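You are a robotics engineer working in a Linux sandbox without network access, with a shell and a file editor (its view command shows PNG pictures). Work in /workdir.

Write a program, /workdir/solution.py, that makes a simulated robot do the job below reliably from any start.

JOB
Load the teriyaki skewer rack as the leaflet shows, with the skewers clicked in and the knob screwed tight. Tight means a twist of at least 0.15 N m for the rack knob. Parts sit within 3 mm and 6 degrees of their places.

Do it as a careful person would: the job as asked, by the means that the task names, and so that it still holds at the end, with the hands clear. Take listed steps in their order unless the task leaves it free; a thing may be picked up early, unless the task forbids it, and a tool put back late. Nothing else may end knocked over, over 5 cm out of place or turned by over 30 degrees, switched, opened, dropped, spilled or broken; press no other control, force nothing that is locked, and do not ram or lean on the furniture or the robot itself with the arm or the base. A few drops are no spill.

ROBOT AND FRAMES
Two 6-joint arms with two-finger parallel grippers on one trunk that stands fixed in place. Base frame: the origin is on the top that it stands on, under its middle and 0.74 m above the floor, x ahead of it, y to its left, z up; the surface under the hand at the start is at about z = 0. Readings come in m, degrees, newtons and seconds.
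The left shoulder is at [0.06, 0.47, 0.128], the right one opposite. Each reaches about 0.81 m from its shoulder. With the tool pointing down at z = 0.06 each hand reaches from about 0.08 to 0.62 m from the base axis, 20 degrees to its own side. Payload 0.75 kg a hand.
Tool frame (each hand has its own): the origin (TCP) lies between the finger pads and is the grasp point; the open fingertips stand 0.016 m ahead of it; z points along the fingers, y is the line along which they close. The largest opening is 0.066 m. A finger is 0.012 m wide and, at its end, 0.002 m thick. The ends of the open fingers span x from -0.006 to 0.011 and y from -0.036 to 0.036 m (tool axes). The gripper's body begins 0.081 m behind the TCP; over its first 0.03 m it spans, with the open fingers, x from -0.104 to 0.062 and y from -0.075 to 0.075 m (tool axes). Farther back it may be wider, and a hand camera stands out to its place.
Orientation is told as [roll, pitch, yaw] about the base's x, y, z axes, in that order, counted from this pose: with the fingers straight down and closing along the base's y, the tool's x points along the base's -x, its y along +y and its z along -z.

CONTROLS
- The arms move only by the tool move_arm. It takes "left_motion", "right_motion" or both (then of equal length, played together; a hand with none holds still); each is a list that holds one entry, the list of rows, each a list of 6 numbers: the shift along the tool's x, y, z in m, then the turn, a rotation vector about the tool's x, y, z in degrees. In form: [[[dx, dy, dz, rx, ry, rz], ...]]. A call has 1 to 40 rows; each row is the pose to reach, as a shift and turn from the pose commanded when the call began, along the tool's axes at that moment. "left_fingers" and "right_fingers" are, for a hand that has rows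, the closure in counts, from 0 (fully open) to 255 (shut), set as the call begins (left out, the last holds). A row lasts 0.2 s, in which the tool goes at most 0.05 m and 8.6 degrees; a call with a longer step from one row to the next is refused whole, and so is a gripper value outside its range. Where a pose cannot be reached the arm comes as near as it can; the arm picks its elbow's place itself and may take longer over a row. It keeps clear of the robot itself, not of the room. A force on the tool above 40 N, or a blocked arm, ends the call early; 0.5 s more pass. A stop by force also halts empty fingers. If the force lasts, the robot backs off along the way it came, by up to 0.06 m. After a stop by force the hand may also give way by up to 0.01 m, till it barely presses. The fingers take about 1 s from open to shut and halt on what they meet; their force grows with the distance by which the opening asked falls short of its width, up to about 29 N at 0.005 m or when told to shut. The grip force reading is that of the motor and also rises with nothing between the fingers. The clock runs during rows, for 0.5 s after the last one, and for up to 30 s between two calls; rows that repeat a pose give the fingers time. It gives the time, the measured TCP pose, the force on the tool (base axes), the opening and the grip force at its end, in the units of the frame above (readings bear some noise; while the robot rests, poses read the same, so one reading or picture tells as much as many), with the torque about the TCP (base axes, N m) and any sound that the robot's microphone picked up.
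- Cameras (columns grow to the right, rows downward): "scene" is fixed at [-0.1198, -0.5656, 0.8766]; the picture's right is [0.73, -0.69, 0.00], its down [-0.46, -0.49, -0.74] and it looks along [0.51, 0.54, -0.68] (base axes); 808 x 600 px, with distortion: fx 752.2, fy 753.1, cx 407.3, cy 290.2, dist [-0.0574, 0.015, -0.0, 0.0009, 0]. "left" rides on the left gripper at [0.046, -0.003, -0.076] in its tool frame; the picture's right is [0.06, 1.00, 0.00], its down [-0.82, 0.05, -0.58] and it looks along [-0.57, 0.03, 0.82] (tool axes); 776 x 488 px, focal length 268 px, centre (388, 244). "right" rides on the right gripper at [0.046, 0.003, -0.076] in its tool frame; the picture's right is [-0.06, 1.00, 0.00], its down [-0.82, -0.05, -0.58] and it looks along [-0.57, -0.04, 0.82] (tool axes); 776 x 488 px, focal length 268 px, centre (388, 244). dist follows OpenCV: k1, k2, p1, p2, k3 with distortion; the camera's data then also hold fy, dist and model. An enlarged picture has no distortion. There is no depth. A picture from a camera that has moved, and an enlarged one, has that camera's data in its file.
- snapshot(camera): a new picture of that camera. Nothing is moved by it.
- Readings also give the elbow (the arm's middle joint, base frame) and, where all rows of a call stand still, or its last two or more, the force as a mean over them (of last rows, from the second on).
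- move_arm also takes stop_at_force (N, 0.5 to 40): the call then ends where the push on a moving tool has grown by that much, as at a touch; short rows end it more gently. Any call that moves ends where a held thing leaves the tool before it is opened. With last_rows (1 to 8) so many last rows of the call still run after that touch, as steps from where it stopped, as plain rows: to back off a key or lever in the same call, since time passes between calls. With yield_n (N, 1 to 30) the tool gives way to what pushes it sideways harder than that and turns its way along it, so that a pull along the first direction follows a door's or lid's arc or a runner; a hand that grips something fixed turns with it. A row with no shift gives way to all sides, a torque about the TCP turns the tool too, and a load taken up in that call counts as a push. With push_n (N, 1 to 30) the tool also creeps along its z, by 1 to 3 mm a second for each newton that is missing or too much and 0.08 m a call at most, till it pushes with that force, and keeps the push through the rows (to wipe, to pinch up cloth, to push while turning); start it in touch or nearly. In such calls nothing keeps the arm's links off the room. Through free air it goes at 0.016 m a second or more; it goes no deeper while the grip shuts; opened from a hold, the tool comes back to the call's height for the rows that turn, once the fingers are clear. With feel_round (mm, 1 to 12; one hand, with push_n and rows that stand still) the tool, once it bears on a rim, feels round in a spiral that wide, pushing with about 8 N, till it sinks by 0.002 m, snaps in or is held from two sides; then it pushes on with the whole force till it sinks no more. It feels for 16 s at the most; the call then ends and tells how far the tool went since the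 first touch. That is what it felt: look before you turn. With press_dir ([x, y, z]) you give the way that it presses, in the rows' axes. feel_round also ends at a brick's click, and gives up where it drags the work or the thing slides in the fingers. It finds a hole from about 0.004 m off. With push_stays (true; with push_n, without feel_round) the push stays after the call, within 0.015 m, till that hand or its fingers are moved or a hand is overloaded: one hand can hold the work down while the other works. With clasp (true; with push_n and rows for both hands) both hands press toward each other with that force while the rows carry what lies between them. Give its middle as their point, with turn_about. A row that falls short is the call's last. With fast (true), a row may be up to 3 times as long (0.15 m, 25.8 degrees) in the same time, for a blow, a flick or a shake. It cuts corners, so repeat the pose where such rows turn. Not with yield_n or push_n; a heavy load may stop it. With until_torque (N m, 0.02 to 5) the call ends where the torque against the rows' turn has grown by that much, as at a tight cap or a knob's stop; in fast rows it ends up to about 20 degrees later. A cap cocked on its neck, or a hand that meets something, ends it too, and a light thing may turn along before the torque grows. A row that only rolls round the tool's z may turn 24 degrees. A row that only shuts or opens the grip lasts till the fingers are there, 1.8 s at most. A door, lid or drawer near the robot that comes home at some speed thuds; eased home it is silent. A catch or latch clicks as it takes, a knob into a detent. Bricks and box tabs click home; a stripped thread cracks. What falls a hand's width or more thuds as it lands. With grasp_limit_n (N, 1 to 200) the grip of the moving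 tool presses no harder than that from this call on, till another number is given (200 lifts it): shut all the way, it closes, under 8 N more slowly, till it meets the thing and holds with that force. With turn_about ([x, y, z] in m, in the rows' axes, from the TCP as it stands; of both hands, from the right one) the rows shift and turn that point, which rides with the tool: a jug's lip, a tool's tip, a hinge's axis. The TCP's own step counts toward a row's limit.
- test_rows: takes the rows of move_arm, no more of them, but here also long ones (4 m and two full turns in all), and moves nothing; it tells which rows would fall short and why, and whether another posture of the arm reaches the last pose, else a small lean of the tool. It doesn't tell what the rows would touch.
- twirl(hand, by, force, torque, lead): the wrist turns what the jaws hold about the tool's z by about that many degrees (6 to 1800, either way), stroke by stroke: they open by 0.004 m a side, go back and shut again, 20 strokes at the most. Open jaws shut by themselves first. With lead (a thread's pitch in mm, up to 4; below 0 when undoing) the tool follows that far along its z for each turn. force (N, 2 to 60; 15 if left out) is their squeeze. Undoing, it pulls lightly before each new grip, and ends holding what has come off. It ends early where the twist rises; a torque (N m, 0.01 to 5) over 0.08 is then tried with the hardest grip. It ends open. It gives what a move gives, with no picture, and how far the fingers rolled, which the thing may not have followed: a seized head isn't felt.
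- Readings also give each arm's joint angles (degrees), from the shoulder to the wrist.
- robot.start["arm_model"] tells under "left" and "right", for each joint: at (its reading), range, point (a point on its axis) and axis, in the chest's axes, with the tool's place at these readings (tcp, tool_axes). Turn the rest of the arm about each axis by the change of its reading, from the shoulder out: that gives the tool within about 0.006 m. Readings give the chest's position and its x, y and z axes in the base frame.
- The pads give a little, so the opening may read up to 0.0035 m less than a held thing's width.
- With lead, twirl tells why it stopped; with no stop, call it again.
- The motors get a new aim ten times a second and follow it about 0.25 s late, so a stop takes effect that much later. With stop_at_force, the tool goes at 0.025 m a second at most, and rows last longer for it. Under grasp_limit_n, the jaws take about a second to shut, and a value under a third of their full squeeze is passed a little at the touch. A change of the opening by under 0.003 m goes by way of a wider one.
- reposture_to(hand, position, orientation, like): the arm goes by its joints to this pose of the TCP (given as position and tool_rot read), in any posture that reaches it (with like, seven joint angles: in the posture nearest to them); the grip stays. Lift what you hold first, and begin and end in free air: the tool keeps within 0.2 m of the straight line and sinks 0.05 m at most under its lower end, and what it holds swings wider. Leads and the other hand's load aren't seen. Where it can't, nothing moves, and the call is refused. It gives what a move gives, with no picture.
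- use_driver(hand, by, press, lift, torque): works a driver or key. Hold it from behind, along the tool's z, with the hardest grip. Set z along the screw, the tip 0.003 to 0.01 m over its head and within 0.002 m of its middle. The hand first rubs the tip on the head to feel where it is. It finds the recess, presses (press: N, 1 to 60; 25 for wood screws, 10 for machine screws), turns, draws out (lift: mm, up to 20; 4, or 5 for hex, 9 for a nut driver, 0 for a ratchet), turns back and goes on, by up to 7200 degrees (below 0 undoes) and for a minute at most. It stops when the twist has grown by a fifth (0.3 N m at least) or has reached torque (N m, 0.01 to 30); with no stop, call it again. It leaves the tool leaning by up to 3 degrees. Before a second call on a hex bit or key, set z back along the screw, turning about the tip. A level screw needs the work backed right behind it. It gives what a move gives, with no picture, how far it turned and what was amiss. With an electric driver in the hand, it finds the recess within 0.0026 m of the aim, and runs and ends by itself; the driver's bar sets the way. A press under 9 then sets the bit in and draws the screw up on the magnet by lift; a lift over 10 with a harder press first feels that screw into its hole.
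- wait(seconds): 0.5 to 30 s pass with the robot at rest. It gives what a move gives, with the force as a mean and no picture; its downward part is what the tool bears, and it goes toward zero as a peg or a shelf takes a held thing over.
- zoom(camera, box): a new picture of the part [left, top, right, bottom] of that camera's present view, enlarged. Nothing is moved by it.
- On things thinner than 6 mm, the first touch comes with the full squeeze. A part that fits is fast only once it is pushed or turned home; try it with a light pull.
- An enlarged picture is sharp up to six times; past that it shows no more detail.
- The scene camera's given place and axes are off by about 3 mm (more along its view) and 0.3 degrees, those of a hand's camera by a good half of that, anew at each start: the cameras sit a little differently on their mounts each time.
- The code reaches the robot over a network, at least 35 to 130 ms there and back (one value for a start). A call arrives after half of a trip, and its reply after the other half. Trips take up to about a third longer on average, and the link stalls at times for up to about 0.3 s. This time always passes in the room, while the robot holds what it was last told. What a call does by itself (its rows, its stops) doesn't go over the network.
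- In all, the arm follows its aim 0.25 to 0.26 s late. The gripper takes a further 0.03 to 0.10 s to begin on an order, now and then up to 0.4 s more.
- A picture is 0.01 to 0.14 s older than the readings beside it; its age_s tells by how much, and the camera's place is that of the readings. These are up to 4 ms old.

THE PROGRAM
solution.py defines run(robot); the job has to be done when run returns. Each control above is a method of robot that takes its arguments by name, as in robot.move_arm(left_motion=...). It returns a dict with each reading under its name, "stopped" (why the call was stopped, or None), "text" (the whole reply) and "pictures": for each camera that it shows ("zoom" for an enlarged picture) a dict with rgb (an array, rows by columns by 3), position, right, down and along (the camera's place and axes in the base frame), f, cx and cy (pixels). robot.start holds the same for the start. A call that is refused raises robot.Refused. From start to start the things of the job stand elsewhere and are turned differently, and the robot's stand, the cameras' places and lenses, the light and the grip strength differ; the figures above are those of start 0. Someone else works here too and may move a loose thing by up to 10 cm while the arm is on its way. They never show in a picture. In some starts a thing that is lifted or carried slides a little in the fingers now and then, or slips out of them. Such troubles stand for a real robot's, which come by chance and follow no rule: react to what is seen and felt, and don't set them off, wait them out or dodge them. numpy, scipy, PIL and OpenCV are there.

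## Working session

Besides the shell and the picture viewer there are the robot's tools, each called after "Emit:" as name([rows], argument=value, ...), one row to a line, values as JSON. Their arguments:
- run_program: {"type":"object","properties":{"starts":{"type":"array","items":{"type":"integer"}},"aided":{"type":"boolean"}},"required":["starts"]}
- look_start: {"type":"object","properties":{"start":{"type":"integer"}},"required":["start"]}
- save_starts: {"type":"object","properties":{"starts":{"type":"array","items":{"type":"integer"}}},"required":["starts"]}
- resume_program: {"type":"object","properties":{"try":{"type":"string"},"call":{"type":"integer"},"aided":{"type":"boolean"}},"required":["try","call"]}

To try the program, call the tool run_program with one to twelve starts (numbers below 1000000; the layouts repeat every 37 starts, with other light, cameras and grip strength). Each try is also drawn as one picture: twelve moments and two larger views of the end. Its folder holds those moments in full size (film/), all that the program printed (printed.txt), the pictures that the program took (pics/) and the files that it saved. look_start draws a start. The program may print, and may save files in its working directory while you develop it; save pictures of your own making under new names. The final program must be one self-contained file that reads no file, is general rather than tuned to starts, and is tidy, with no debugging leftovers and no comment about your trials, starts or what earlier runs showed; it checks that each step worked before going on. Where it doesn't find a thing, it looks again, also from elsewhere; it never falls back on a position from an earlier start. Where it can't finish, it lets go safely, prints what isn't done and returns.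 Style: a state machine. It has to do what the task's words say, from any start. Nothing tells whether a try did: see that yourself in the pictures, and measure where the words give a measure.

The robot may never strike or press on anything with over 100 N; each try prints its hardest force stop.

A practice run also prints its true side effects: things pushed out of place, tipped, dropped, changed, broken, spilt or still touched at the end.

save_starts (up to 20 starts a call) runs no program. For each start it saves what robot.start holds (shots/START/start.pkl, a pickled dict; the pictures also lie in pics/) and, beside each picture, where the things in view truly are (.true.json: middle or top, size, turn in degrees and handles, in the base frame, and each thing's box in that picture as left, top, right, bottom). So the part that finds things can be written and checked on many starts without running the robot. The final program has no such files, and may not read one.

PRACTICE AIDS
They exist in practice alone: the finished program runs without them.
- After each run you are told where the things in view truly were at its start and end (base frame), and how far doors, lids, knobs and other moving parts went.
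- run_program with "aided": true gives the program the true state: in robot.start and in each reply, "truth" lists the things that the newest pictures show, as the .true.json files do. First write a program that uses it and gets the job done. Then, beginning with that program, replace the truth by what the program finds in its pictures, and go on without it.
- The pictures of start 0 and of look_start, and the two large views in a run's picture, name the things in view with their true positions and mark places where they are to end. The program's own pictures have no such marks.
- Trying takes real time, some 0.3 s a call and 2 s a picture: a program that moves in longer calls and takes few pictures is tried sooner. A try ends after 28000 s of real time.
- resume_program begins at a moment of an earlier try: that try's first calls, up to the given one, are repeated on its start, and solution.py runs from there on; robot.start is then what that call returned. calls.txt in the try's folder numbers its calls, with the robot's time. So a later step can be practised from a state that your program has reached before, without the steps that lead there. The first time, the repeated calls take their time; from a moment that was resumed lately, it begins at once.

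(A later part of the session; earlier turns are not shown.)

```bash
cd /workdir/dev; wc -l p1_arm.py p2_vision.py p3_task.py; cat p3_task.py | sed -n 1,430p
```

```text
  507 p1_arm.py
  355 p2_vision.py
  928 p3_task.py
 1790 total


def measure(kind, views, guess, within):
    """The place of a mark in space, from views taken side by side."""
    guess = max((guess + rise * UP for rise in (0, -0.008, 0.008)),
                key=lambda level: sum(find(view, kind, level, within)[1] for view in views))
    for _ in range(2):
        places, scores = zip(*(find(view, kind, guess, within) for view in views))
        eyes = np.array([view.eye for view in views])
        rays = unit(np.array(places) - eyes)
        place = meet(eyes, rays)[0]
        miss = np.linalg.norm(np.cross(place - eyes, rays), axis=1).max()
        note('measure', kind.name, place * 1e3, np.array(scores), round(miss * 1e3, 2))
        if min(scores) < (0.43 if kind is BROCCOLI else 0.2) or miss > 0.0015 or abs(place[2] - guess[2]) > 0.02:
            raise Setback(f"the {kind.name} cannot be measured")
        guess = place
    return guess


def stance(kind, views, guess, hiders):
    """The mark and the axis of a part that stands, or of a compact one whichever way it lies."""
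    centre, axis, share = guess - kind.height / 2 * UP, UP, 0.0
    if kind.outline and (kind is not MUSHROOM or any(any(find_blobs(view, kind, guess, 0.02)) for view in views)):
        centre, axis, share = fit_body(kind, views, centre, hiders)
        note('fit', centre * 1e3, 'tilt', round(np.degrees(np.arccos(axis[2]))), round(bearing(axis)), round(share, 2))
    if axis[2] > (0.68 if kind is BROCCOLI else 0.5) or share < 0.35:
        pairs = itertools.combinations(views, 2)
        for pair, looks in itertools.product(pairs, (SKEWER, FERRULE) if kind is SKEWER else (kind,)):
            with contextlib.suppress(Setback):
                mark = measure(looks, pair, guess, 0.016)
                overturned = kind is KNOB and find(pair[0], KNOB_HOLE, mark, 0.002)[1] > 0.25
                return (mark - kind.height * UP, -UP) if overturned else (mark, UP)
    if share < 0.35:
        raise Setback(f"the {kind.name} cannot be measured")
    if kind is BROCCOLI:
        axis = unit(at_height(axis, min(axis[2], RESTING_SLOPE * np.hypot(*axis[:2]))))
    return centre + kind.height / 2 * axis, axis


def flat_stance(views, part):
    """The mark and the axis of a skewer that lies flat, from views on either side of it."""
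    ends = []
    for view in views:
        mark, yaw, score = find_flat_skewer(view, part.mark, 0.025, part.yaw + np.arange(-9, 9.1, 0.75))
        note('flat', mark * 1e3, yaw, score)
        if score < 0.15:
            raise Setback("the skewer cannot be measured")
        ends.append([mark, mark + SKEWER.hold * toward(yaw)])
    eyes = np.array([view.eye for view in views])
    mark, top = (meet(eyes, unit(places - eyes))[0] for places in np.swapaxes(ends, 0, 1))
    return mark, unit(top - mark)


# -------------------------------------------------------------------- rack

def column(foot, height, radius):
    """An upright obstacle as a pile of balls."""
    return [np.r_[foot + z * UP, radius] for z in np.arange(height - radius, -radius, -0.008)]


def easel_balls(points):
    """The leaflet's easel, which leans back behind the rack, as a wall of balls behind the points seen on it."""
    x, y, z = points[(points[:, 2] > 0.04) & (np.abs(points[:, 0] - 0.61) < 0.14)].T
    if len(x) < 30:
        return []
    foot = x - EASEL_LEAN * z
    on = np.abs(foot - np.median(foot)) < 0.025
    line, ends = np.polyfit(y[on], foot[on], 1), np.percentile(y[on], (1, 99))
    return [np.r_[np.polyval(line, y) + EASEL_LEAN * z + 0.033, y, z, 0.03]
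            for y in np.linspace(*ends, 16) for z in np.arange(0, 0.27, 0.02)]


class Rack:
    """Where the rack stands and what is on it. Heights count from the sockets' tops."""

    def __init__(self, arm):
        self.arm = arm
        self.centre = self.seats = self.stud = None
        self.yaw = 0.0
        self.loads = [[], [], []]
        self.braced = self.capped = False

    def pile_top(self, seat):
        return self.seats[seat] + sum(kind.height for kind in self.loads[seat][1:]) * UP

    def topmost(self, seat):
        """The kind and the mark of the uppermost thing over a socket."""
        if self.braced:
            return EYELET, self.seats[seat] + (HUB_TOP - SPIDER.level + EYELET.level) * UP
        return self.loads[seat][-1] if self.loads[seat][1:] else SOCKET, self.pile_top(seat)

    def balls(self):
        balls = column(self.centre, HUB_TOP - SPIDER.height, 0.009) + column(self.centre, STUD_TOP, 0.004)
        balls += [np.r_[self.centre + 0.097 * toward(angle) - 0.009 * UP, 0.005] for angle in range(0, 360, 6)]
        for seat, load in enumerate(self.loads):
            balls += column(self.seats[seat], 0.004, SOCKET.radius)
            if load:
                balls += column(self.seats[seat], ROD_LENGTH, SKEWER.radius)
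                balls += column(self.seats[seat], (self.pile_top(seat) - self.centre)[2] + 0.004 * (len(load) > 1), 0.021)
        return balls

    def hiders(self):
        """The balls of the post and of what stands in the sockets."""
        if self.centre is None or self.seats is None:
            return []
        return [ball for ball in self.balls() if ball[2] > self.centre[2] - 0.005]

    def opening_near(self, place):
        """The roomiest spot of the tray, between two sockets, on the side of a place."""
        spots = self.centre - 0.069 * toward(self.yaw + SEAT_BEARINGS)
        return at_height(min(spots, key=lambda spot: apart(spot, place)), place[2])

    def sight(self):
        """Finds the tray near where it last stood, then measures it and all that stands on it."""
        arm = self.arm
        arm.watch(self.centre, height=SURVEY_HEIGHT)
        self.centre, score = find(arm.look(), TRAY, self.centre, 0.15)
        if score < 0.3:
            self.centre = None
            raise Setback("the rack is not where it was")
        views = []
        for aside in (-0.07, 0.07):
            arm.watch(self.centre, aside=aside)
            views.append(arm.look_closely(self.centre, 0.105))
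        self.centre = measure(TRAY, views, self.centre, 0.012)
        self.find_seats(views)
        if self.braced:
            self.sight_hub()
        else:
            self.sight_rods()

    def find_seats(self, views):
        self.stud, self.seats = self.centre, np.tile(self.centre, (3, 1))
        votes = 0j
        for view, seat in itertools.product(views, range(3)):
            marks = find_all(view, *self.topmost(seat), 0.07, 0.15)
            for place, score in [mark for mark in marks if abs(apart(mark[0], self.centre) - SEAT_CIRCLE) < 0.005][:3]:
                votes += score ** 3 * np.exp(3j * np.radians(bearing(place - self.centre) - SEAT_BEARINGS[0]))
        self.yaw += wrap(np.degrees(np.angle(votes)) / 3 - self.yaw, 120)
        self.seats = self.centre + SEAT_CIRCLE * toward(self.yaw + SEAT_BEARINGS)
        note('rack', self.centre * 1e3, round(self.yaw, 2), round(abs(votes), 2))

    def follow(self, view):
        """Finds the moved rack in a single view, for when the hand is not free."""
        centre, score = find(view, TRAY, self.centre, 0.12)
        if score < 0.2:
            raise Setback("the rack has been moved")
        self.centre = find(view, TRAY, centre, 0.005)[0]
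        self.find_seats([view])

    def sight_rods(self):
        for seat, load in enumerate(self.loads):
            if load:
                self.sight_rod(seat)

    def sight_rod(self, seat):
        """Moves a seat to right under the tip of its skewer."""
        top = self.seats[seat] + (ROD_LENGTH - 0.008) * UP
        foot = at_height(top, max(self.pile_top(seat)[2] + 0.003, top[2] - 0.08))
        eyes, rays = [], []
        for aside in (-0.055, 0.055):
            self.arm.watch((foot + top) / 2, -0.015, aside)
            view = self.arm.look_closely([foot, top], 0.012)
            _, tip, score = find_rod(view, foot, top, (0.005, 0.006))
            note('rod', seat, (_ - foot) * 1e3, (tip - top) * 1e3, round(score, 2))
            if score < 0.25:
                raise Setback("a skewer does not stand in its socket")
            eyes.append(at_height(view.eye, tip[2]))
            rays.append(unit(tip - eyes[-1]))
        self.seats[seat, :2] = meet(np.array(eyes), np.array(rays))[0][:2]
        self.stud = self.seats.mean(axis=0)
        note('seat', seat, (self.seats[seat] - top)[:2] * 1e3)

    def sight_hub(self):
        """Takes the stud's place from the spider's hub or the knob; returns how far that is above its place."""
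        kind = KNOB if self.capped else SPIDER
        guess, views = self.stud + (HUB_TOP + self.capped * KNOB.height) * UP, []
        for aside in (-0.025, 0.025):
            self.arm.watch(guess, aside=aside)
            views.append(self.arm.look_closely(guess, 0.026))
        self.capped = False
        top = measure(kind, views, guess, 0.006)
        self.capped = kind is KNOB
        note('hub', (top - guess) * 1e3)
        self.stud = at_height(top, self.stud[2] if self.capped else top[2] - HUB_TOP)
        return top[2] - guess[2]

    def check_place(self, view):
        """The loaded rack has to show one of its topmost things in its place."""
        scores = [find(view, *self.topmost(seat), 0.004)[1] for seat in range(3)]
        note('tops', np.array(scores))
        if max(scores) < 0.25:
            raise Setback("the rack has been moved")


class Grasp(NamedTuple):
    """A way to hold a part."""
    heading: float
    tilt: float
    hold: float
    lean: float = 0.0       # the change of tilt that sets the part upright

    @property
    def axes(self):
        return attitude(self.heading, self.tilt)

    def pose(self, mark, rise=0.0):
        return mark + (self.hold + rise) * UP, self.axes

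    def viewpoints(self, mark):
        tcp, axes = self.pose(mark)
        return [(tcp + axes @ [0, side * (0.026 + 0.15 * self.hold), -0.06], axes) for side in (-1, 1)]


def rescue_grasps(part, axis, radial):
    """Grasps for a part as it lies, each with its TCP; those that can set it upright come first."""
    kind, options = part.kind, []
    headings = np.arange(0, 360, 15) + (radial if axis[2] > 0.99 else bearing(axis))
    holds, widest = [kind.hold], (-38, 50) if kind is BROCCOLI else (-52, 68)
    if kind is SPIDER:
        headings = part.yaw + SEAT_BEARINGS
    if kind is SKEWER:
        headings, holds, widest = headings[::12], [kind.hold, 0.1, 0.075, 0.05], (-90, 100)
    tops = [axis, -axis] if kind in (CHICKEN, PINEAPPLE) else [axis]
    for top, heading, tilt, hold in itertools.product(tops, headings, range(-40, 51, 10), holds):
        lean = np.degrees(np.arctan2(top @ toward(heading), top[2]))
        grasp = Grasp(heading, tilt, hold, np.clip(tilt + lean, *widest) - tilt)
        left = np.degrees(np.arccos(min(attitude(heading, tilt + grasp.lean)[2] @ grasp.axes.T @ top, 1)))
        if kind is SKEWER:
            position = part.mark + hold * axis - 0.009 * grasp.axes[:, 2]
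        else:
            position = part.mark - kind.height / 2 * axis + 0.004 * UP - 0.006 * grasp.axes[:, 2]
            position[2] = max(position[2], part.mark[2] + kind.hold if axis[2] > 0.9 else 0.0)
        strain = ((tilt - 10) ** 2 + (tilt + grasp.lean - 10) ** 2) / 500 + abs(wrap(heading - radial)) / 30
        if left < 3 or kind is not SKEWER:
            options.append((left + strain - 60 * hold, grasp, position))
    return [option[1:] for option in sorted(options, key=lambda option: option[0])]


# --------------------------------------------------------------------- job

LAYERS = (SKEWER, CHICKEN, MUSHROOM, CHICKEN, PINEAPPLE, BROCCOLI)
SPINS = (0, 25, -25, 50, -50, 75, -75, 100, -100, 125, -125, 145, -145)
SURVEY_HEIGHT = 0.26
PATIENCE = 12
PITCH = 0.001
TIGHT = 0.24            # N m beyond the wrist's own friction

# Poses for calibration as x, y, z, tilt, spin, roll, and the places that cover each arm's part of the table.
TOURS = {
    "left": [(0.25, 0.42, 0.30, -10, 0, 0), (0.36, 0.44, 0.30, -15, 0, 0), (0.34, 0.33, 0.28, 0, -50, 0),
             (0.22, 0.30, 0.26, 10, 20, 0), (0.22, 0.22, 0.24, 25, 50, 0), (0.30, 0.20, 0.30, -15, 0, 0),
             (0.30, 0.17, 0.26, 0, 40, 20), (0.30, 0.17, 0.26, 0, 40, -20), (0.33, 0.15, 0.25, 0, 130, 0),
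             (0.33, 0.15, 0.25, 0, 70, 0), (0.28, 0.05, 0.24, 15, 50, 0), (0.25, 0.07, 0.24, 0, -20, 0)],
    "right": [(0.28, -0.40, 0.28, 0, 0, 0), (0.22, -0.30, 0.26, 15, -40, 0), (0.30, -0.25, 0.28, -15, 0, 0),
              (0.30, -0.17, 0.26, 0, -40, 20), (0.30, -0.17, 0.26, 0, -40, -20), (0.33, -0.15, 0.25, 0, -130, 0),
              (0.33, -0.12, 0.25, 0, -70, 0), (0.28, -0.05, 0.24, 20, -40, 0), (0.28, -0.12, 0.24, 0, 20, 0)]}
SURVEYS = {
    "left": [(0.21, 0.12), (0.37, 0.13), (0.42, 0.30), (0.48, 0.45), (0.31, 0.45), (0.2, 0.43), (0.24, 0.31)],
    "right": [(0.25, -0.04), (0.39, -0.04), (0.39, -0.19), (0.25, -0.19)]}
OUTSKIRTS = {"left": [(0.1, 0.25), (0.1, 0.05)], "right": [(0.11, -0.15)]}

# Other people's things lie at both ends of the table.
CLUTTER = [np.r_[x, y, 0.02, 0.05] for x in np.arange(0.2, 0.55, 0.04) for y in (-0.33, 0.63)]


class Job:
    """The state machine. Each state does one stage, checks it, and returns the next state."""

    def __init__(self, robot):
        self.left, self.right = Arm(robot, "left"), Arm(robot, "right")
        self.arm = self.left
        self.rack = Rack(self.left)
        self.steps = [(kind, seat) for kind in LAYERS for seat in range(3)] + [(SPIDER, None), (KNOB, None)]
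        self.sightings, self.laid_out, self.easel = [], [], []
        self.doubted, self.unsearched = [], []
        self.part = self.grasp = self.held = self.troubled = None
        self.twists, self.turned = [], 0
        self.setbacks = 0

    @property
    def kind(self):
        return self.steps[0][0]

    @property
    def seat(self):
        return self.steps[0][1]

    # ---- helpers

    def use(self, arm):
        """Only one arm is out at a time."""
        if arm is not self.arm:
            self.park()
        self.arm = arm
        return arm

    def park(self):
        self.arm.travel(self.arm.shoulder + [0.22, 0, 0], attitude(0), 0.29)

    def scan(self, place, within, aside=0.0):
        """Looks at a place and renews what is known of the things round it."""
        place = at_height(place, 0.025)
        self.arm.watch(place, aside=aside, height=SURVEY_HEIGHT)
        view = self.arm.look_closely(place, within)
        self.record(view, place, within + 0.02)
        if self.rack.centre is None:
            centre, score = find(view, TRAY, at_height(place, TRAY.level), within + 0.02)
            self.rack.centre = centre if score > 0.35 else None

    def record(self, view, place, within):
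        seen = spot_parts(view, place, within)
        if self.kind is SKEWER and self.setbacks:
            for part in spot_stray_skewers(view, place, within):
                seen += [part] if all(apart(part.mark, other.mark) > 0.02 for other in seen) else []
        seen = [part for part in seen if self.is_loose(part, view)]
        note('seen', ' '.join('%s%s(%.0f,%.0f)' % (s.kind.name[:2], '*' * s.fallen, *s.mark[:2] * 1e3) for s in seen))
        self.sightings = seen + [old for old in self.sightings if apart(old.mark, place) > within / 2 and all(
            apart(old.mark, new.mark) > 0.03 or (old.kind is SKEWER and old.fallen != new.fallen) for new in seen)]

    def hidden(self, place, view):
        balls = np.reshape(self.rack.hiders() + self.easel, (-1, 4))
        return (off_segment(balls[:, :3], view.eye, place) < balls[:, 3] + 0.002).any()

    def is_loose(self, part, view):
        """Tells loose parts from what is on the rack or the leaflet, the block's holes, and colours farther off."""
        holes = [other.mark for other in self.laid_out if other.kind is SKEWER]
        in_hole = any(apart(part.mark, hole) < 0.015 for hole in holes) and (part.fallen or part.kind is not SKEWER)
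        far_off = part.fallen and not (0.03 < part.mark[0] < 0.53 and -0.28 < part.mark[1] < 0.55)
        return not (in_hole or far_off or self.hidden(part.mark, view))

    def astray(self, part):
        return part.fallen or all(apart(part.mark, other.mark) > 0.03
                                  for other in self.laid_out if other.kind is part.kind)

    def needed(self):
        return sum(kind is self.kind for kind, _ in self.steps)

    def doubts(self, part):
        """How often a part at this place has been tried in vain."""
        return sum(apart(part.mark, place) < 0.025 for place in self.doubted)

    def none_missing(self):
        return sum(not self.doubts(part) for part in self.loose_parts()) >= self.needed()

    def loose_parts(self):
        """Sighted parts of the kind that is due. One that has gone astray comes first, else the handiest."""
        taken = [seat for seat, load in zip(self.rack.seats, self.rack.loads) if load]
        parts = [part for part in self.sightings
                 if part.kind is self.kind and (part.fallen or all(apart(part.mark, seat) > 0.02 for seat in taken))]
        missing = sum(not self.astray(part) for part in parts) < self.needed() and self.setbacks < PATIENCE / 2
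        home = self.rack.centre if self.kind is SKEWER else self.left.shoulder
        return sorted(parts, key=lambda part: (self.doubts(part), self.astray(part) != missing, apart(part.mark, home)))

    def take_on(self, part):
        """Makes a part the one in work; it counts as unseen until it is set down or sighted again."""
        self.part, self.sightings = part, [other for other in self.sightings if other is not part]

    def arms_for(self, place):
        """The arms that may reach a place, the better one first."""
        arms = [arm for arm, reach in ((self.left, 0.58), (self.right, 0.68)) if apart(place, arm.shoulder) < reach]
        return (arms if apart(place, self.left.shoulder) < 0.5 or place[1] > 0.02 else arms[::-1]) or [self.left]

    def balls(self, *more):
        """All known obstacles but the part in work."""
        block = [np.r_[at_height(part.mark, 0), SKEWER.level] for part in self.laid_out
                 if part.kind is SKEWER and part.mark[2] > SKEWER.height + 0.003]
        balls = self.rack.balls() + self.easel + block + list(more)
        for kind, mark, _, fallen in self.sightings:
            if apart(mark, self.part.mark) > 0.02 or fallen != self.part.fallen:
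                balls += column(mark, ROD_LENGTH if kind is SKEWER and not fallen else 0.001, kind.radius)
        return np.array(balls)

    def plan_grasp(self):
        """A grasp with which the left arm can take the part to the rack; setbacks vary the heading."""
        arm, kind, mark, balls = self.left, self.kind, self.part.mark, self.balls()
        radial = arm.heading_to(mark)
        spins = wrap(self.part.yaw + SEAT_BEARINGS - radial) if kind is SPIDER else SPINS
        for tilt in kind.tilts:
            if arm.reaches(*Grasp(radial, tilt, kind.hold).pose(mark, 0.05)) and self.plan_delivery(tilt):
                for spin in sorted(spins, key=lambda spin: abs(spin - (0, 0, 50, -50)[self.setbacks % 4])):
                    grasp = Grasp(radial + spin, tilt, kind.hold)
                    poses = grasp.viewpoints(mark) + [grasp.pose(mark, 0.05), grasp.pose(mark)]
                    if arm.can_take(arm.route(*poses[0]) + poses, kind.opening, balls):
                        return grasp
        return None

    def free_spots(self):
        """Level places handy to the left arm: where food has lain, or on the bare table."""
        food = [part.mark - part.kind.height * UP for part in self.laid_out if part.kind in FOODS]
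        bare = [np.r_[x, y, 0] for x in np.arange(0.15, 0.3, 0.025) for y in np.arange(-0.02, 0.3, 0.025)]
        spots = [spot for spot in bare if all(apart(spot, other) > 0.07 for other in food if other[2] > 0.004)]
        if self.kind is SPIDER:
            spots = [at_height(part.mark, 0) for part in self.laid_out if part.kind is SPIDER]
        spots = [spot for spot in spots + food * (self.kind in FOODS)
                 if 0.24 < apart(spot, self.left.shoulder) < 0.585 and apart(spot, self.arm.shoulder) < 0.6
                 and apart(spot, self.rack.centre) > TRAY.radius + 0.04
                 and all(apart(spot, part.mark) > 0.055 for part in self.sightings)]
        return sorted(spots, key=lambda spot: 3 * max(apart(spot, self.left.shoulder), 0.42)
                      - 3 * min(apart(spot, self.rack.centre), 0.23) + apart(spot, self.arm.tcp)
                      - 3 * min([apart(spot, part.mark) for part in self.sightings] + [0.1])
                      - 60 * spot[2] * (self.arm is self.right and abs(self.grasp.lean) < 1))

    def plan_delivery(self, tilt):
        """The tool's axes over the rack and, for food, how low the TCP can go there."""
        rack, kind, balls = self.rack, self.kind, self.balls()
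        target = rack.stud if self.seat is None else rack.seats[self.seat]
        radial = self.use(self.left).heading_to(target)
        spins = sorted(wrap(rack.yaw + SEAT_BEARINGS - radial), key=abs) if kind is SPIDER else SPINS
        if kind in FOODS:
            lowest = rack.pile_top(self.seat)[2] + kind.height + kind.hold + 0.006
            heights = np.maximum(lowest, target[2] + np.array([0.095, 0.11, 0.125, 0.145]))
        else:
            heights = [target[2] + kind.hold + (0 if kind is SKEWER else HUB_TOP)]
        balls = balls[np.linalg.norm(balls[:, :2] - target[:2], axis=1) > 0.005]
        for height, spin in itertools.product(heights, spins):
            axes = attitude(radial + spin, tilt)
            poses = self.left.route(target, axes) + [(at_height(target, z), axes) for z in (TRAVEL_HEIGHT, height)]
            if self.left.can_take(poses, kind.opening, balls):
                return axes, height
        return None

    def delivery(self):
        plan = self.plan_delivery(self.grasp.tilt)
        if not plan:
            raise Setback("the rack is out of reach with this grasp")
        return plan

    def tcp_for(self, mark, axes):
        """Where the TCP has to be for the held part's mark to be at a place."""
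```

```bash
cd /workdir/dev; cat p3_task.py | sed -n 431,900p
```

```text
        return mark - axes @ self.held

    def look_at_held(self, also=()):
        """A picture of the held part, how far its mark shows from its place in the tool's frame, and the score."""
        view = self.arm.look_closely([self.arm.tcp + self.arm.axes @ self.held, *also], 0.024)
        guess = view.tcp + view.tool_axes @ self.held
        mark, score = max(find_all(view, self.kind._replace(surround=(), hues=None), guess, 0.009),
                          key=lambda found: found[1] - 10 * apart(found[0], guess), default=(guess, 0.0))
        note('held', self.held * 1e3, (mark - guess) @ view.tool_axes * 1e3, round(score, 2), self.arm.gap)
        return view, (mark - guess) @ view.tool_axes, score

    def sight_line(self):
        """The camera's ray through the held part's mark, in the tool's frame, for each metre of descent."""
        ray = self.held - self.arm.mount(self.arm.errors)[0]
        return -ray / (self.arm.axes[2] @ ray)

    def confirm_hold(self, also=()):
        """Renews the held part's place. One that has slid down shows shifted toward the camera."""
        view, shift, score = self.look_at_held(also)
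        if score < 0.2 or not self.holding():
            raise Setback(f"the {self.kind.name} has slid in the fingers")
        self.held = self.held + shift
        if shift[0] > 0.0012 + 0.007 * self.kind.hold:
            slant = self.sight_line() + self.arm.axes[2]
            self.held = self.held - shift @ slant / (slant @ slant) * self.sight_line()
            note('SLID', -shift @ slant / (slant @ slant) * 1e3)
        return view

    def holding(self):
        return self.held is not None and self.kind.gaps[0] < self.arm.gap < self.kind.gaps[1]

    def close_on_part(self):
        arm = self.arm
        arm.grip(0, grasp_limit_n=self.kind.squeeze)
        self.held = (self.part.mark - arm.tcp) @ arm.axes * [1, 0, 1]

    def carry(self, place, axes):
        """Takes the hand over a place; a hanging skewer goes round whatever stands tall."""
        arm, goal = self.arm, at_height(place, TRAVEL_HEIGHT)
        if self.kind is SKEWER:
            start = at_height(arm.tcp, TRAVEL_HEIGHT)
            tall = np.array([at_height(ball, TRAVEL_HEIGHT) for ball in self.balls() if ball[2] > 0.1])
            corners = [arm.above((start + goal) / 2 + [x, y, 0], axes)[0]
                       for x, y in itertools.product(np.linspace(-0.14, 0.14, 15), repeat=2)]
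            arm.travel(max(corners, key=lambda corner: min(
                0.035, off_segment(tall, start, corner).min(), off_segment(tall, corner, goal).min())
                - 0.02 * (apart(start, corner) + apart(corner, goal))), axes, step=0.015)
        arm.travel(goal, axes, step=0.02)

    def let_go(self):
        arm = self.arm
        arm.grip(arm.gap + 0.016)
        self.held = None
        arm.move(arm.above(arm.tcp, arm.axes, min(arm.tcp[2] + 0.04, SURVEY_HEIGHT)), step=0.01, learn=0)
        arm.travel(arm.tcp, attitude(heading_of(arm.axes), np.clip(tilt_of(arm.axes), 0, 30)), step=0.02)

    def search_places(self):
        """Where to look and with which arm: first round the trouble, and from other places each time."""
        rack, origin = self.rack, self.arm.tcp if self.troubled is None else self.troubled
        nearest, shift = self.arms_for(origin)[0], 0.025 * min(self.setbacks // 2, 2) * toward(137 * self.setbacks)
        places = [(arm, at_height(place, 0)) for arm in (self.left, self.right)
                  for place in SURVEYS[arm.side] + OUTSKIRTS[arm.side]]
        if rack.centre is not None:
            places += [(nearest, origin)] + [(self.left, 2.2 * rack.centre - 1.2 * seat) for seat in rack.seats]
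        places.sort(key=lambda entry: apart(entry[1], origin) + 0.1 * (entry[0] is not nearest))
        return [(arm, place + shift) for arm, place in places]

    def on_pile(self):
        """Whether the piece that is due shows on its skewer."""
        mark = self.rack.pile_top(self.seat) + self.kind.height * UP
        for aside in (0.0, 0.05, -0.05):
            self.use(self.left).watch(mark, aside=aside)
            place, score = find(self.arm.look_closely(mark, 0.035), self.kind, mark, 0.006)
            note('pile', (place - mark) * 1e3, round(score, 2))
            if score > 0.2:
                return True
        return False

    def look_round(self, place, along=None):
        """Views of a place from four sides, the clear ones first, or from both sides of a long thing."""
        arm, views = self.arm, []
        for angle in (90, -90, 180, 0) if along is None else along - arm.heading_to(place) + np.array([90, -90]):
            arm.watch(place, *0.075 * toward(angle)[:2])
            views.append(arm.look_closely(place, 0.05 if along is None else 0.1))
        return sorted(views, key=lambda view: sum(self.hidden(place + 0.012 * toward(angle), view)
                                                  for angle in range(0, 360, 60)))

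    def take_up(self, axis, balls):
        """Lifts the part as it lies, if there is room. At need the fingers may brush what is low and loose."""
        arm = self.arm
        options = rescue_grasps(self.part, axis, arm.heading_to(self.part.mark))
        for slack, (grasp, position) in itertools.product((0, 0.002, 0.005), options):
            poses, opening = arm.descent(position, grasp.axes), self.kind.opening - 0.009 * (slack > 0)
            if arm.can_take(poses, opening, balls - np.outer(balls[:, 2] < 0.06, [0, 0, 0, slack])):
                note('rescue', np.array(grasp), 'spin', round(wrap(grasp.heading - arm.heading_to(position))), slack)
                self.grasp = grasp
                arm.move(*poses[:-1], gap=opening, step=0.02)
                arm.come_down(position + 0.025 * UP, grasp.axes, tolerance=0.0015)
                arm.lower(position, grasp.axes, push=14)
                arm.look()  # note
                self.close_on_part()
                note('gripped', (arm.tcp - position) * 1e3, arm.gap, np.degrees(arm.joints))
                if arm.gap < min(self.kind.gaps[0], 0.01):
                    raise Setback(f"the fingers have missed the {self.kind.name}")
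                arm.move((arm.tcp + 0.06 * UP, grasp.axes), step=0.006, learn=0)
                return True
        return False

    def draw_out(self, axis, balls):
        """Slides a piece that lies cramped in the tray to where there is room, with the shut fingers on its top."""
        arm, kind = self.arm, self.kind
        centre = self.part.mark - kind.height / 2 * axis
        top = centre + np.interp(abs(axis[2]), (0.8, 1), (0.9 * kind.radius, kind.height / 2)) * UP
        goal = self.rack.opening_near(top)
        if not kind.outline or apart(top, self.rack.centre) > TRAY.radius or apart(top, goal) < 0.005:
            return False
        inward = bearing(self.rack.centre - goal)
        for tilt, veer, spin in itertools.product((20, 30, 10, 40, 50), (0, 15, -15, 30, -30), (0, 180, 90, -90)):
            axes = attitude(inward + veer, tilt, spin)
            start, end = top - FINGERTIP * axes[:, 2], goal - FINGERTIP * axes[:, 2]
            poses = arm.descent(start, axes)
            if arm.can_take(poses + [(end, axes)], 0, balls - np.outer(balls[:, 2] < 0.06, [0, 0, 0, 0.005])):
                note('draw', top * 1e3, goal * 1e3, tilt, veer, spin)
                arm.move(*poses[:-1], gap=0, step=0.02)
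                arm.come_down(start + 0.012 * UP, axes)
                arm.lower(start - 0.012 * UP, axes, push=8)
                arm.look()  # note
                arm.move((at_height(end, arm.tcp[2] - 0.003), axes), step=0.003, learn=0)
                note('drawn', (arm.tcp - end) * 1e3, arm.force)
                arm.look()  # note
                arm.move((arm.tcp + 0.06 * UP, axes), step=0.01, learn=0)
                return True
        return False

    def look_for_it(self, place):
        """The state that follows when the part has been left at a place."""
        self.use(self.left)
        self.scan(place, 0.1, aside=0.03)
        self.troubled, self.unsearched = place, []
        return self.choose_part if self.none_missing() else self.search

    # ---- states

    def start(self):
        for arm in (self.left, self.right):
            arm.travel(arm.tcp, arm.axes, 0.3)
        return self.calibrate_arms

    def calibrate_arms(self):
        for arm in (self.right, self.left):
            if arm.errors.any():
                continue
            views = []
            for *position, tilt, spin, roll in TOURS[self.use(arm).side]:
                arm.move((position, attitude(arm.heading_to(position), tilt, spin, roll)))
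                views.append(arm.look())
            points = calibrate(arm, views)
            if len(points) < 60:
                arm.errors = np.zeros_like(arm.errors)
                raise Setback("the camera shows too little to calibrate the arm")
            arm.cast, self.easel = colour_cast(views), easel_balls(points)
            note('easel', *self.easel[:1], *self.easel[-1:])
            note('calibrated', arm.side, arm.errors.tolist(), arm.cast.tolist())
            for place in SURVEYS[arm.side]:
                self.scan(place, 0.12)
            self.laid_out = [part for part in self.sightings if not part.fallen]
        return self.sight_rack

    def sight_rack(self):
        if self.rack.centre is None:
            return self.search
        self.use(self.left)
        self.rack.sight()
        if self.rack.capped:
            return self.regrip_knob
        if self.none_missing():
            return self.choose_part
        return self.next_step() if self.kind in FOODS and self.on_pile() else self.search

    def search(self):
        """Looks for the rack or for missing parts. It goes on where it left off, if a find came to nothing."""
        rack_lost = self.rack.centre is None
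        self.unsearched = self.unsearched or self.search_places()
        while self.unsearched:
            arm, place = self.unsearched.pop(0)
            self.use(arm)
            self.scan(place, 0.12)
            if rack_lost and self.rack.centre is not None:
                self.unsearched = []
                return self.sight_rack
            if not rack_lost and self.none_missing():
                return self.choose_part
        if rack_lost or not self.loose_parts():
            raise Setback(f"no {'rack' if rack_lost else self.kind.name} is to be seen")
        self.setbacks += 1
        return self.choose_part

    def choose_part(self):
        if self.setbacks >= PATIENCE:
            return self.finish
        if not self.loose_parts():
            return self.search
        part = self.part = self.loose_parts()[0]
        self.grasp = None if part.fallen or (self.astray(part) and self.kind is not SKEWER) else self.plan_grasp()
        return self.approach if self.grasp else self.inspect

    def approach(self):
        """Makes sure that the part still stands there, and measures it from close by."""
        arm, grasp, expected = self.use(self.left), self.grasp, self.part
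        note('grasp', arm.side, expected.mark * 1e3, grasp.tilt, round(grasp.heading - arm.heading_to(expected.mark)))
        self.take_on(expected)
        self.scan(expected.mark, 0.045, aside=0.04 if self.kind is SKEWER else 0.0)
        there = [part for part in self.loose_parts() if apart(part.mark, expected.mark) < 0.03 and not part.fallen]
        if not there:
            raise Setback(f"the {self.kind.name} is not where it was")
        if abs(wrap(there[0].yaw - expected.yaw, 120)) > 8:
            raise Setback(f"the {self.kind.name} has been turned")
        self.take_on(there[0])
        viewpoints, views = grasp.viewpoints(self.part.mark), []
        arm.travel(*viewpoints[0], gap=self.kind.opening)
        for pose in viewpoints:
            arm.move(pose)
            views.append(arm.look_closely(self.part.mark, 0.032))
        mark, axis = stance(self.kind, views, self.part.mark, [])
        if self.kind is SKEWER and not self.setbacks:
            level = at_height(mark, self.rack.centre[2] + SKEWER.level - TRAY.level)
            mark = np.mean([find(view, SKEWER, level, 0.006)[0] for view in views], axis=0)
        if axis[2] < 1:
            return self.inspect
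        self.part = self.part._replace(mark=mark)
        return self.pick

    def pick(self):
        arm, grasp, mark = self.arm, self.grasp, self.part.mark
        arm.move(grasp.pose(mark, 0.05), learn=0.5)
        arm.come_down(*grasp.pose(mark))
        note('at grasp', (arm.tcp - grasp.pose(mark)[0]) * 1e3, arm.force)
        self.close_on_part()
        if not self.holding():
            raise Setback(f"the fingers have missed the {self.kind.name}")
        if self.kind is SKEWER and apart(mark, self.rack.seats[self.seat]) < 0.006:
            arm.lower(arm.tcp - 0.02 * UP, grasp.axes, push=22)
            self.let_go()
            return self.check_skewer
        _, shift, score = self.look_at_held()
        if score > 0.25 and (self.kind in FOODS or np.linalg.norm(shift) < 0.004):
            self.held = self.held + shift
        arm.move((arm.tcp + 0.045 * UP, grasp.axes), step=0.006, learn=0)
        return {SKEWER: self.seat_skewer, SPIDER: self.seat_spider, KNOB: self.seat_knob}.get(self.kind, self.thread)

    def inspect(self):
        """Looks from several sides at a part that has fallen or lies out of the way, and takes it up."""
        part, marks = self.part, []
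        flat = self.kind is SKEWER and part.fallen
        self.take_on(part)
        for arm in map(self.use, self.arms_for(part.mark)):
            views = self.look_round(part.mark + 0.06 * toward(part.yaw), part.yaw) if flat else self.look_round(part.mark)
            try:
                mark, axis = flat_stance(views, part) if flat else stance(self.kind, views, part.mark, self.rack.hiders())
            except Setback:
                break
            note('stance', arm.side, mark * 1e3, axis)
            marks.append(mark)
            self.part, balls = part._replace(mark=mark), self.balls(*CLUTTER) + np.r_[mark - marks[0], 0]
            if self.take_up(axis, balls):
                return self.put_down
            if self.draw_out(axis, balls):
                self.setbacks += 1
                return self.look_for_it(self.rack.opening_near(mark))
        self.doubted.append(part.mark)
        return self.choose_part if self.none_missing() else self.search

    def put_down(self):
        """Sets the held part on a free spot, as nearly upright as the wrist allows."""
        arm, grasp, balls = self.arm, self.grasp, self.balls(*CLUTTER)
        self.setbacks += 1
        for share, spot, spin in itertools.product((1, 0.7, 0), self.free_spots(), SPINS):
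            heading = arm.heading_to(spot) + spin
            carried, axes = attitude(heading, grasp.tilt), attitude(heading, grasp.tilt + share * grasp.lean)
            position = spot + max(0.024, grasp.hold + self.kind.height) * UP
            lowest = at_height(spot, max(position[2] - 0.016, arm.least_height(axes)))
            position[2] = max(position[2], lowest[2])
            poses = [arm.above(spot, axes), (position + 0.06 * UP, axes), (position, axes)]
            if arm.can_take(arm.route(spot, carried) + poses, arm.gap + 0.016, balls):
                note('put', spot * 1e3, spin, share)
                self.carry(spot, carried)
                arm.move(*poses[:-1], step=0.02)
                arm.come_down(position + 0.018 * UP, axes, tolerance=0.003)
                arm.lower(lowest, axes)
                arm.look()  # note
                note('set down', (arm.tcp - position) * 1e3, np.degrees(arm.joints))
                self.let_go()
                self.laid_out.append(Sighting(self.kind, spot + self.kind.height * UP))
                return self.look_for_it(spot)
        self.carry(self.part.mark - grasp.axes @ self.held, grasp.axes)
        arm.lower(self.part.mark - grasp.axes @ self.held, grasp.axes)
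        self.let_go()
        raise Setback(f"there is no free spot for the {self.kind.name}")

    def seat_skewer(self):
        arm, rack = self.arm, self.rack
        for _ in range(3):
            axes, _ = self.delivery()
            self.carry(self.tcp_for(rack.seats[self.seat], axes), axes)
            socket, score = find(self.confirm_hold([rack.seats[self.seat]]), SOCKET, rack.seats[self.seat], 0.005)
            note('socket', (socket - rack.seats[self.seat]) * 1e3, round(score, 2))
            if score < 0.25:
                rack.follow(arm.look())
                continue
            position = self.tcp_for(socket, axes)
            arm.come_down(position + 0.036 * UP, axes, tolerance=0.003)
            if arm.probe(position + SKEWER.height * UP, axes, 0.009, 0.002, 7) and not arm.heard_snap():
                arm.lower(position - 0.022 * UP, axes, push=22)
            note('in socket', (arm.tcp - position) * 1e3, arm.force)
            if arm.heard_snap():
                self.let_go()
                return self.check_skewer
        raise Setback("the skewer does not click in")

    def check_skewer(self):
        state = self.next_step()
        self.rack.sight_rods()
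        return state

    def thread(self):
        """Passes a piece over the skewer's tip and takes it as far down as the hand has room."""
        arm, kind = self.arm, self.kind
        tip = self.rack.seats[self.seat] + ROD_LENGTH * UP
        axes, lowest = self.delivery()
        self.carry(self.tcp_for(tip, axes), axes)
        self.confirm_hold()
        foot, top = tip - 0.055 * UP, tip - 0.025 * UP
        found = find_rod(arm.look_closely([foot, top], 0.012), foot, top, (0.003, 0.003))
        note('rod ahead', (found[0] - foot) * 1e3, (found[1] - top) * 1e3, round(found[2], 2))
        if found[2] < 0.25:
            raise Setback("the rack has been moved")
        entry = self.tcp_for(tip + kind.height * UP, axes)
        if not arm.probe(entry, axes, 0.008, 0.0025, 7):
            raise Setback("the piece does not pass the tip")
        for z in np.linspace(arm.tcp[2], lowest, 5)[1:]:
            arm.move((at_height(entry, z), axes), step=0.005, learn=0)
            note('  down', (arm.tcp - at_height(entry, z)) * 1e3, arm.force)
            if arm.tcp[2] > z + 0.004:
                break
        self.let_go()
        return self.check_pile

    def check_pile(self):
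        if not self.on_pile():
            raise Setback(f"the {self.kind.name} is not on its skewer")
        return self.next_step()

    def seat_spider(self):
        """Turns the spider's eyelets over the skewers' tips and lets it down on the stud."""
        arm, rack = self.arm, self.rack
        hub = rack.stud + HUB_TOP * UP
        yaw = rack.yaw + np.mean(wrap(bearing((rack.seats - rack.stud).T) - SEAT_BEARINGS - rack.yaw))
        axes, _ = self.delivery()
        for _ in range(2):
            self.carry(hub, axes)
            self.confirm_hold()
            view = arm.look()
            rack.check_place(view)
            hanging = view.tcp + view.tool_axes @ self.held
            spokes, score = find_spokes(view, hanging)
            if score < 0.22:
                raise Setback("the spider hangs askew")
            hanging, lean = fit_spider(view, hanging, spokes)
            self.held = (hanging - view.tcp) @ view.tool_axes
            axes = turn(UP * np.radians(wrap(yaw - spokes, 120))) @ lean.T @ view.tool_axes
            note('spokes', wrap(yaw - spokes, 120), score, self.held * 1e3, np.degrees(turn_vector(lean)))
            position = self.tcp_for(hub, axes)
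            if arm.probe(position + 0.027 * UP, axes, 0.016, 0.0012, 9):
                arm.lower(position - 0.01 * UP, axes)
            note('spider', (arm.tcp - position) * 1e3, arm.force)
            if arm.tcp[2] < position[2] + 0.005:
                self.let_go()
                return self.check_spider
        raise Setback("the spider does not go down")

    def check_spider(self):
        self.rack.braced = True
        state = self.next_step()
        self.rack.sight_hub()
        return state

    def seat_knob(self):
        """Sights the hub past the held knob, then lets the stud into the knob's hole."""
        arm, rack = self.arm, self.rack
        hub, heading = rack.stud + HUB_TOP * UP, arm.heading_to(rack.stud)
        axes = attitude(heading, self.grasp.tilt)
        self.carry(hub + 0.02 * toward(heading), axes)
        hub, score = find(self.confirm_hold([hub]), SPIDER, hub, 0.005)
        note('hub past knob', (hub - rack.stud) * 1e3, round(score, 2))
        if score < 0.2:
            raise Setback("the rack has been moved")
        entry = self.tcp_for(hub + (STUD_TOP - HUB_TOP + KNOB.height) * UP, axes)
        if not arm.probe(entry, axes, 0.005, 0.0012, 14):
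            raise Setback("the knob does not find the stud")
        rack.stud = at_height(arm.tcp + arm.axes @ (self.held * [1, 0, 1]), rack.stud[2])
        self.twists, self.turned = [], 0
        return self.turn_knob

    def stroke(self):
        """The first and last heading of a tightening stroke, as wide as the reach allows."""
        position = at_height(self.rack.stud, TRAVEL_HEIGHT)
        radial = self.left.heading_to(position)
        half = max(spin for spin in range(0, 151, 10)
                   if spin == 0 or self.left.reaches(position, attitude(radial + spin, self.grasp.tilt)))
        return radial + half, radial - half

    def turn_knob(self):
        """One stroke: in long steps while the knob runs free, in short ones once it bites."""
        arm, (first, last) = self.arm, self.stroke()
        if not self.rack.capped:
            first = (first + last) / 2
        heading, short_steps, firm = first, 0, 0
        while heading > last and firm < 2:
            step = min(4 if short_steps > 0 else 75, heading - last)
            heading, self.turned, short_steps = heading - step, self.turned + step, short_steps - 1
            position = at_height(self.rack.stud, arm.tcp[2] - (0.002 if self.turned < 600 else 0.0003))
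            try:
                arm.move((position, attitude(heading, self.grasp.tilt)), learn=0, until_torque=0.28)
            except Setback:
                heading, short_steps = heading + wrap(heading_of(arm.axes) - heading), 6
            twist = arm.reply["left_ft_torque"][2]
            if short_steps < 0:
                self.twists.append(twist)
            excess = twist - np.median(self.twists or [0.1])
            note('twist', self.turned, round(excess, 2), (arm.tcp - self.rack.stud) * 1e3, arm.force)
            short_steps = max(short_steps, 2) if excess > 0.07 else short_steps
            firm = firm + 1 if excess > TIGHT else 0
        if firm and not self.rack.capped:
            self.swing(heading, first)
            raise Setback("the knob is cocked on the stud")
        self.rack.capped = True
        return self.check_knob if firm > 1 else self.regrip_knob

    def swing(self, start, end):
        position = at_height(self.rack.stud, self.arm.tcp[2])
        self.arm.move(*[(position, attitude(heading, self.grasp.tilt)) for heading in np.linspace(start, end, 4)[1:]])

    def regrip_knob(self):
        arm, (first, last) = self.arm, self.stroke()
        position = self.rack.stud + (HUB_TOP + KNOB.height + KNOB.hold + max(6 - self.turned / 360, 0) * PITCH) * UP
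        axes = attitude(first, self.grasp.tilt)
        arm.grip(KNOB.opening)
        if arm.tcp[2] < position[2] + 0.01:
            self.swing(last, first)
        else:
            arm.travel(position, axes)
        arm.come_down(position, axes, tolerance=0.0018)
        arm.grip(0)
        if not KNOB.gaps[0] < arm.gap < KNOB.gaps[1] or self.turned > 3600 * (self.setbacks + 1):
            raise Setback("the knob does not come tight")
        return self.turn_knob

    def check_knob(self):
        self.arm.grip(0)
        self.let_go()
        if self.rack.sight_hub() > 0.004:
            raise Setback("the knob is not down on the spider")
        return self.next_step()

    def next_step(self):
        kind, seat = self.steps.pop(0)
        if seat is not None:
            self.rack.loads[seat].append(kind)
        self.setbacks, self.doubted, self.unsearched = 0, [], []
        return self.choose_part if self.steps else self.finish
```

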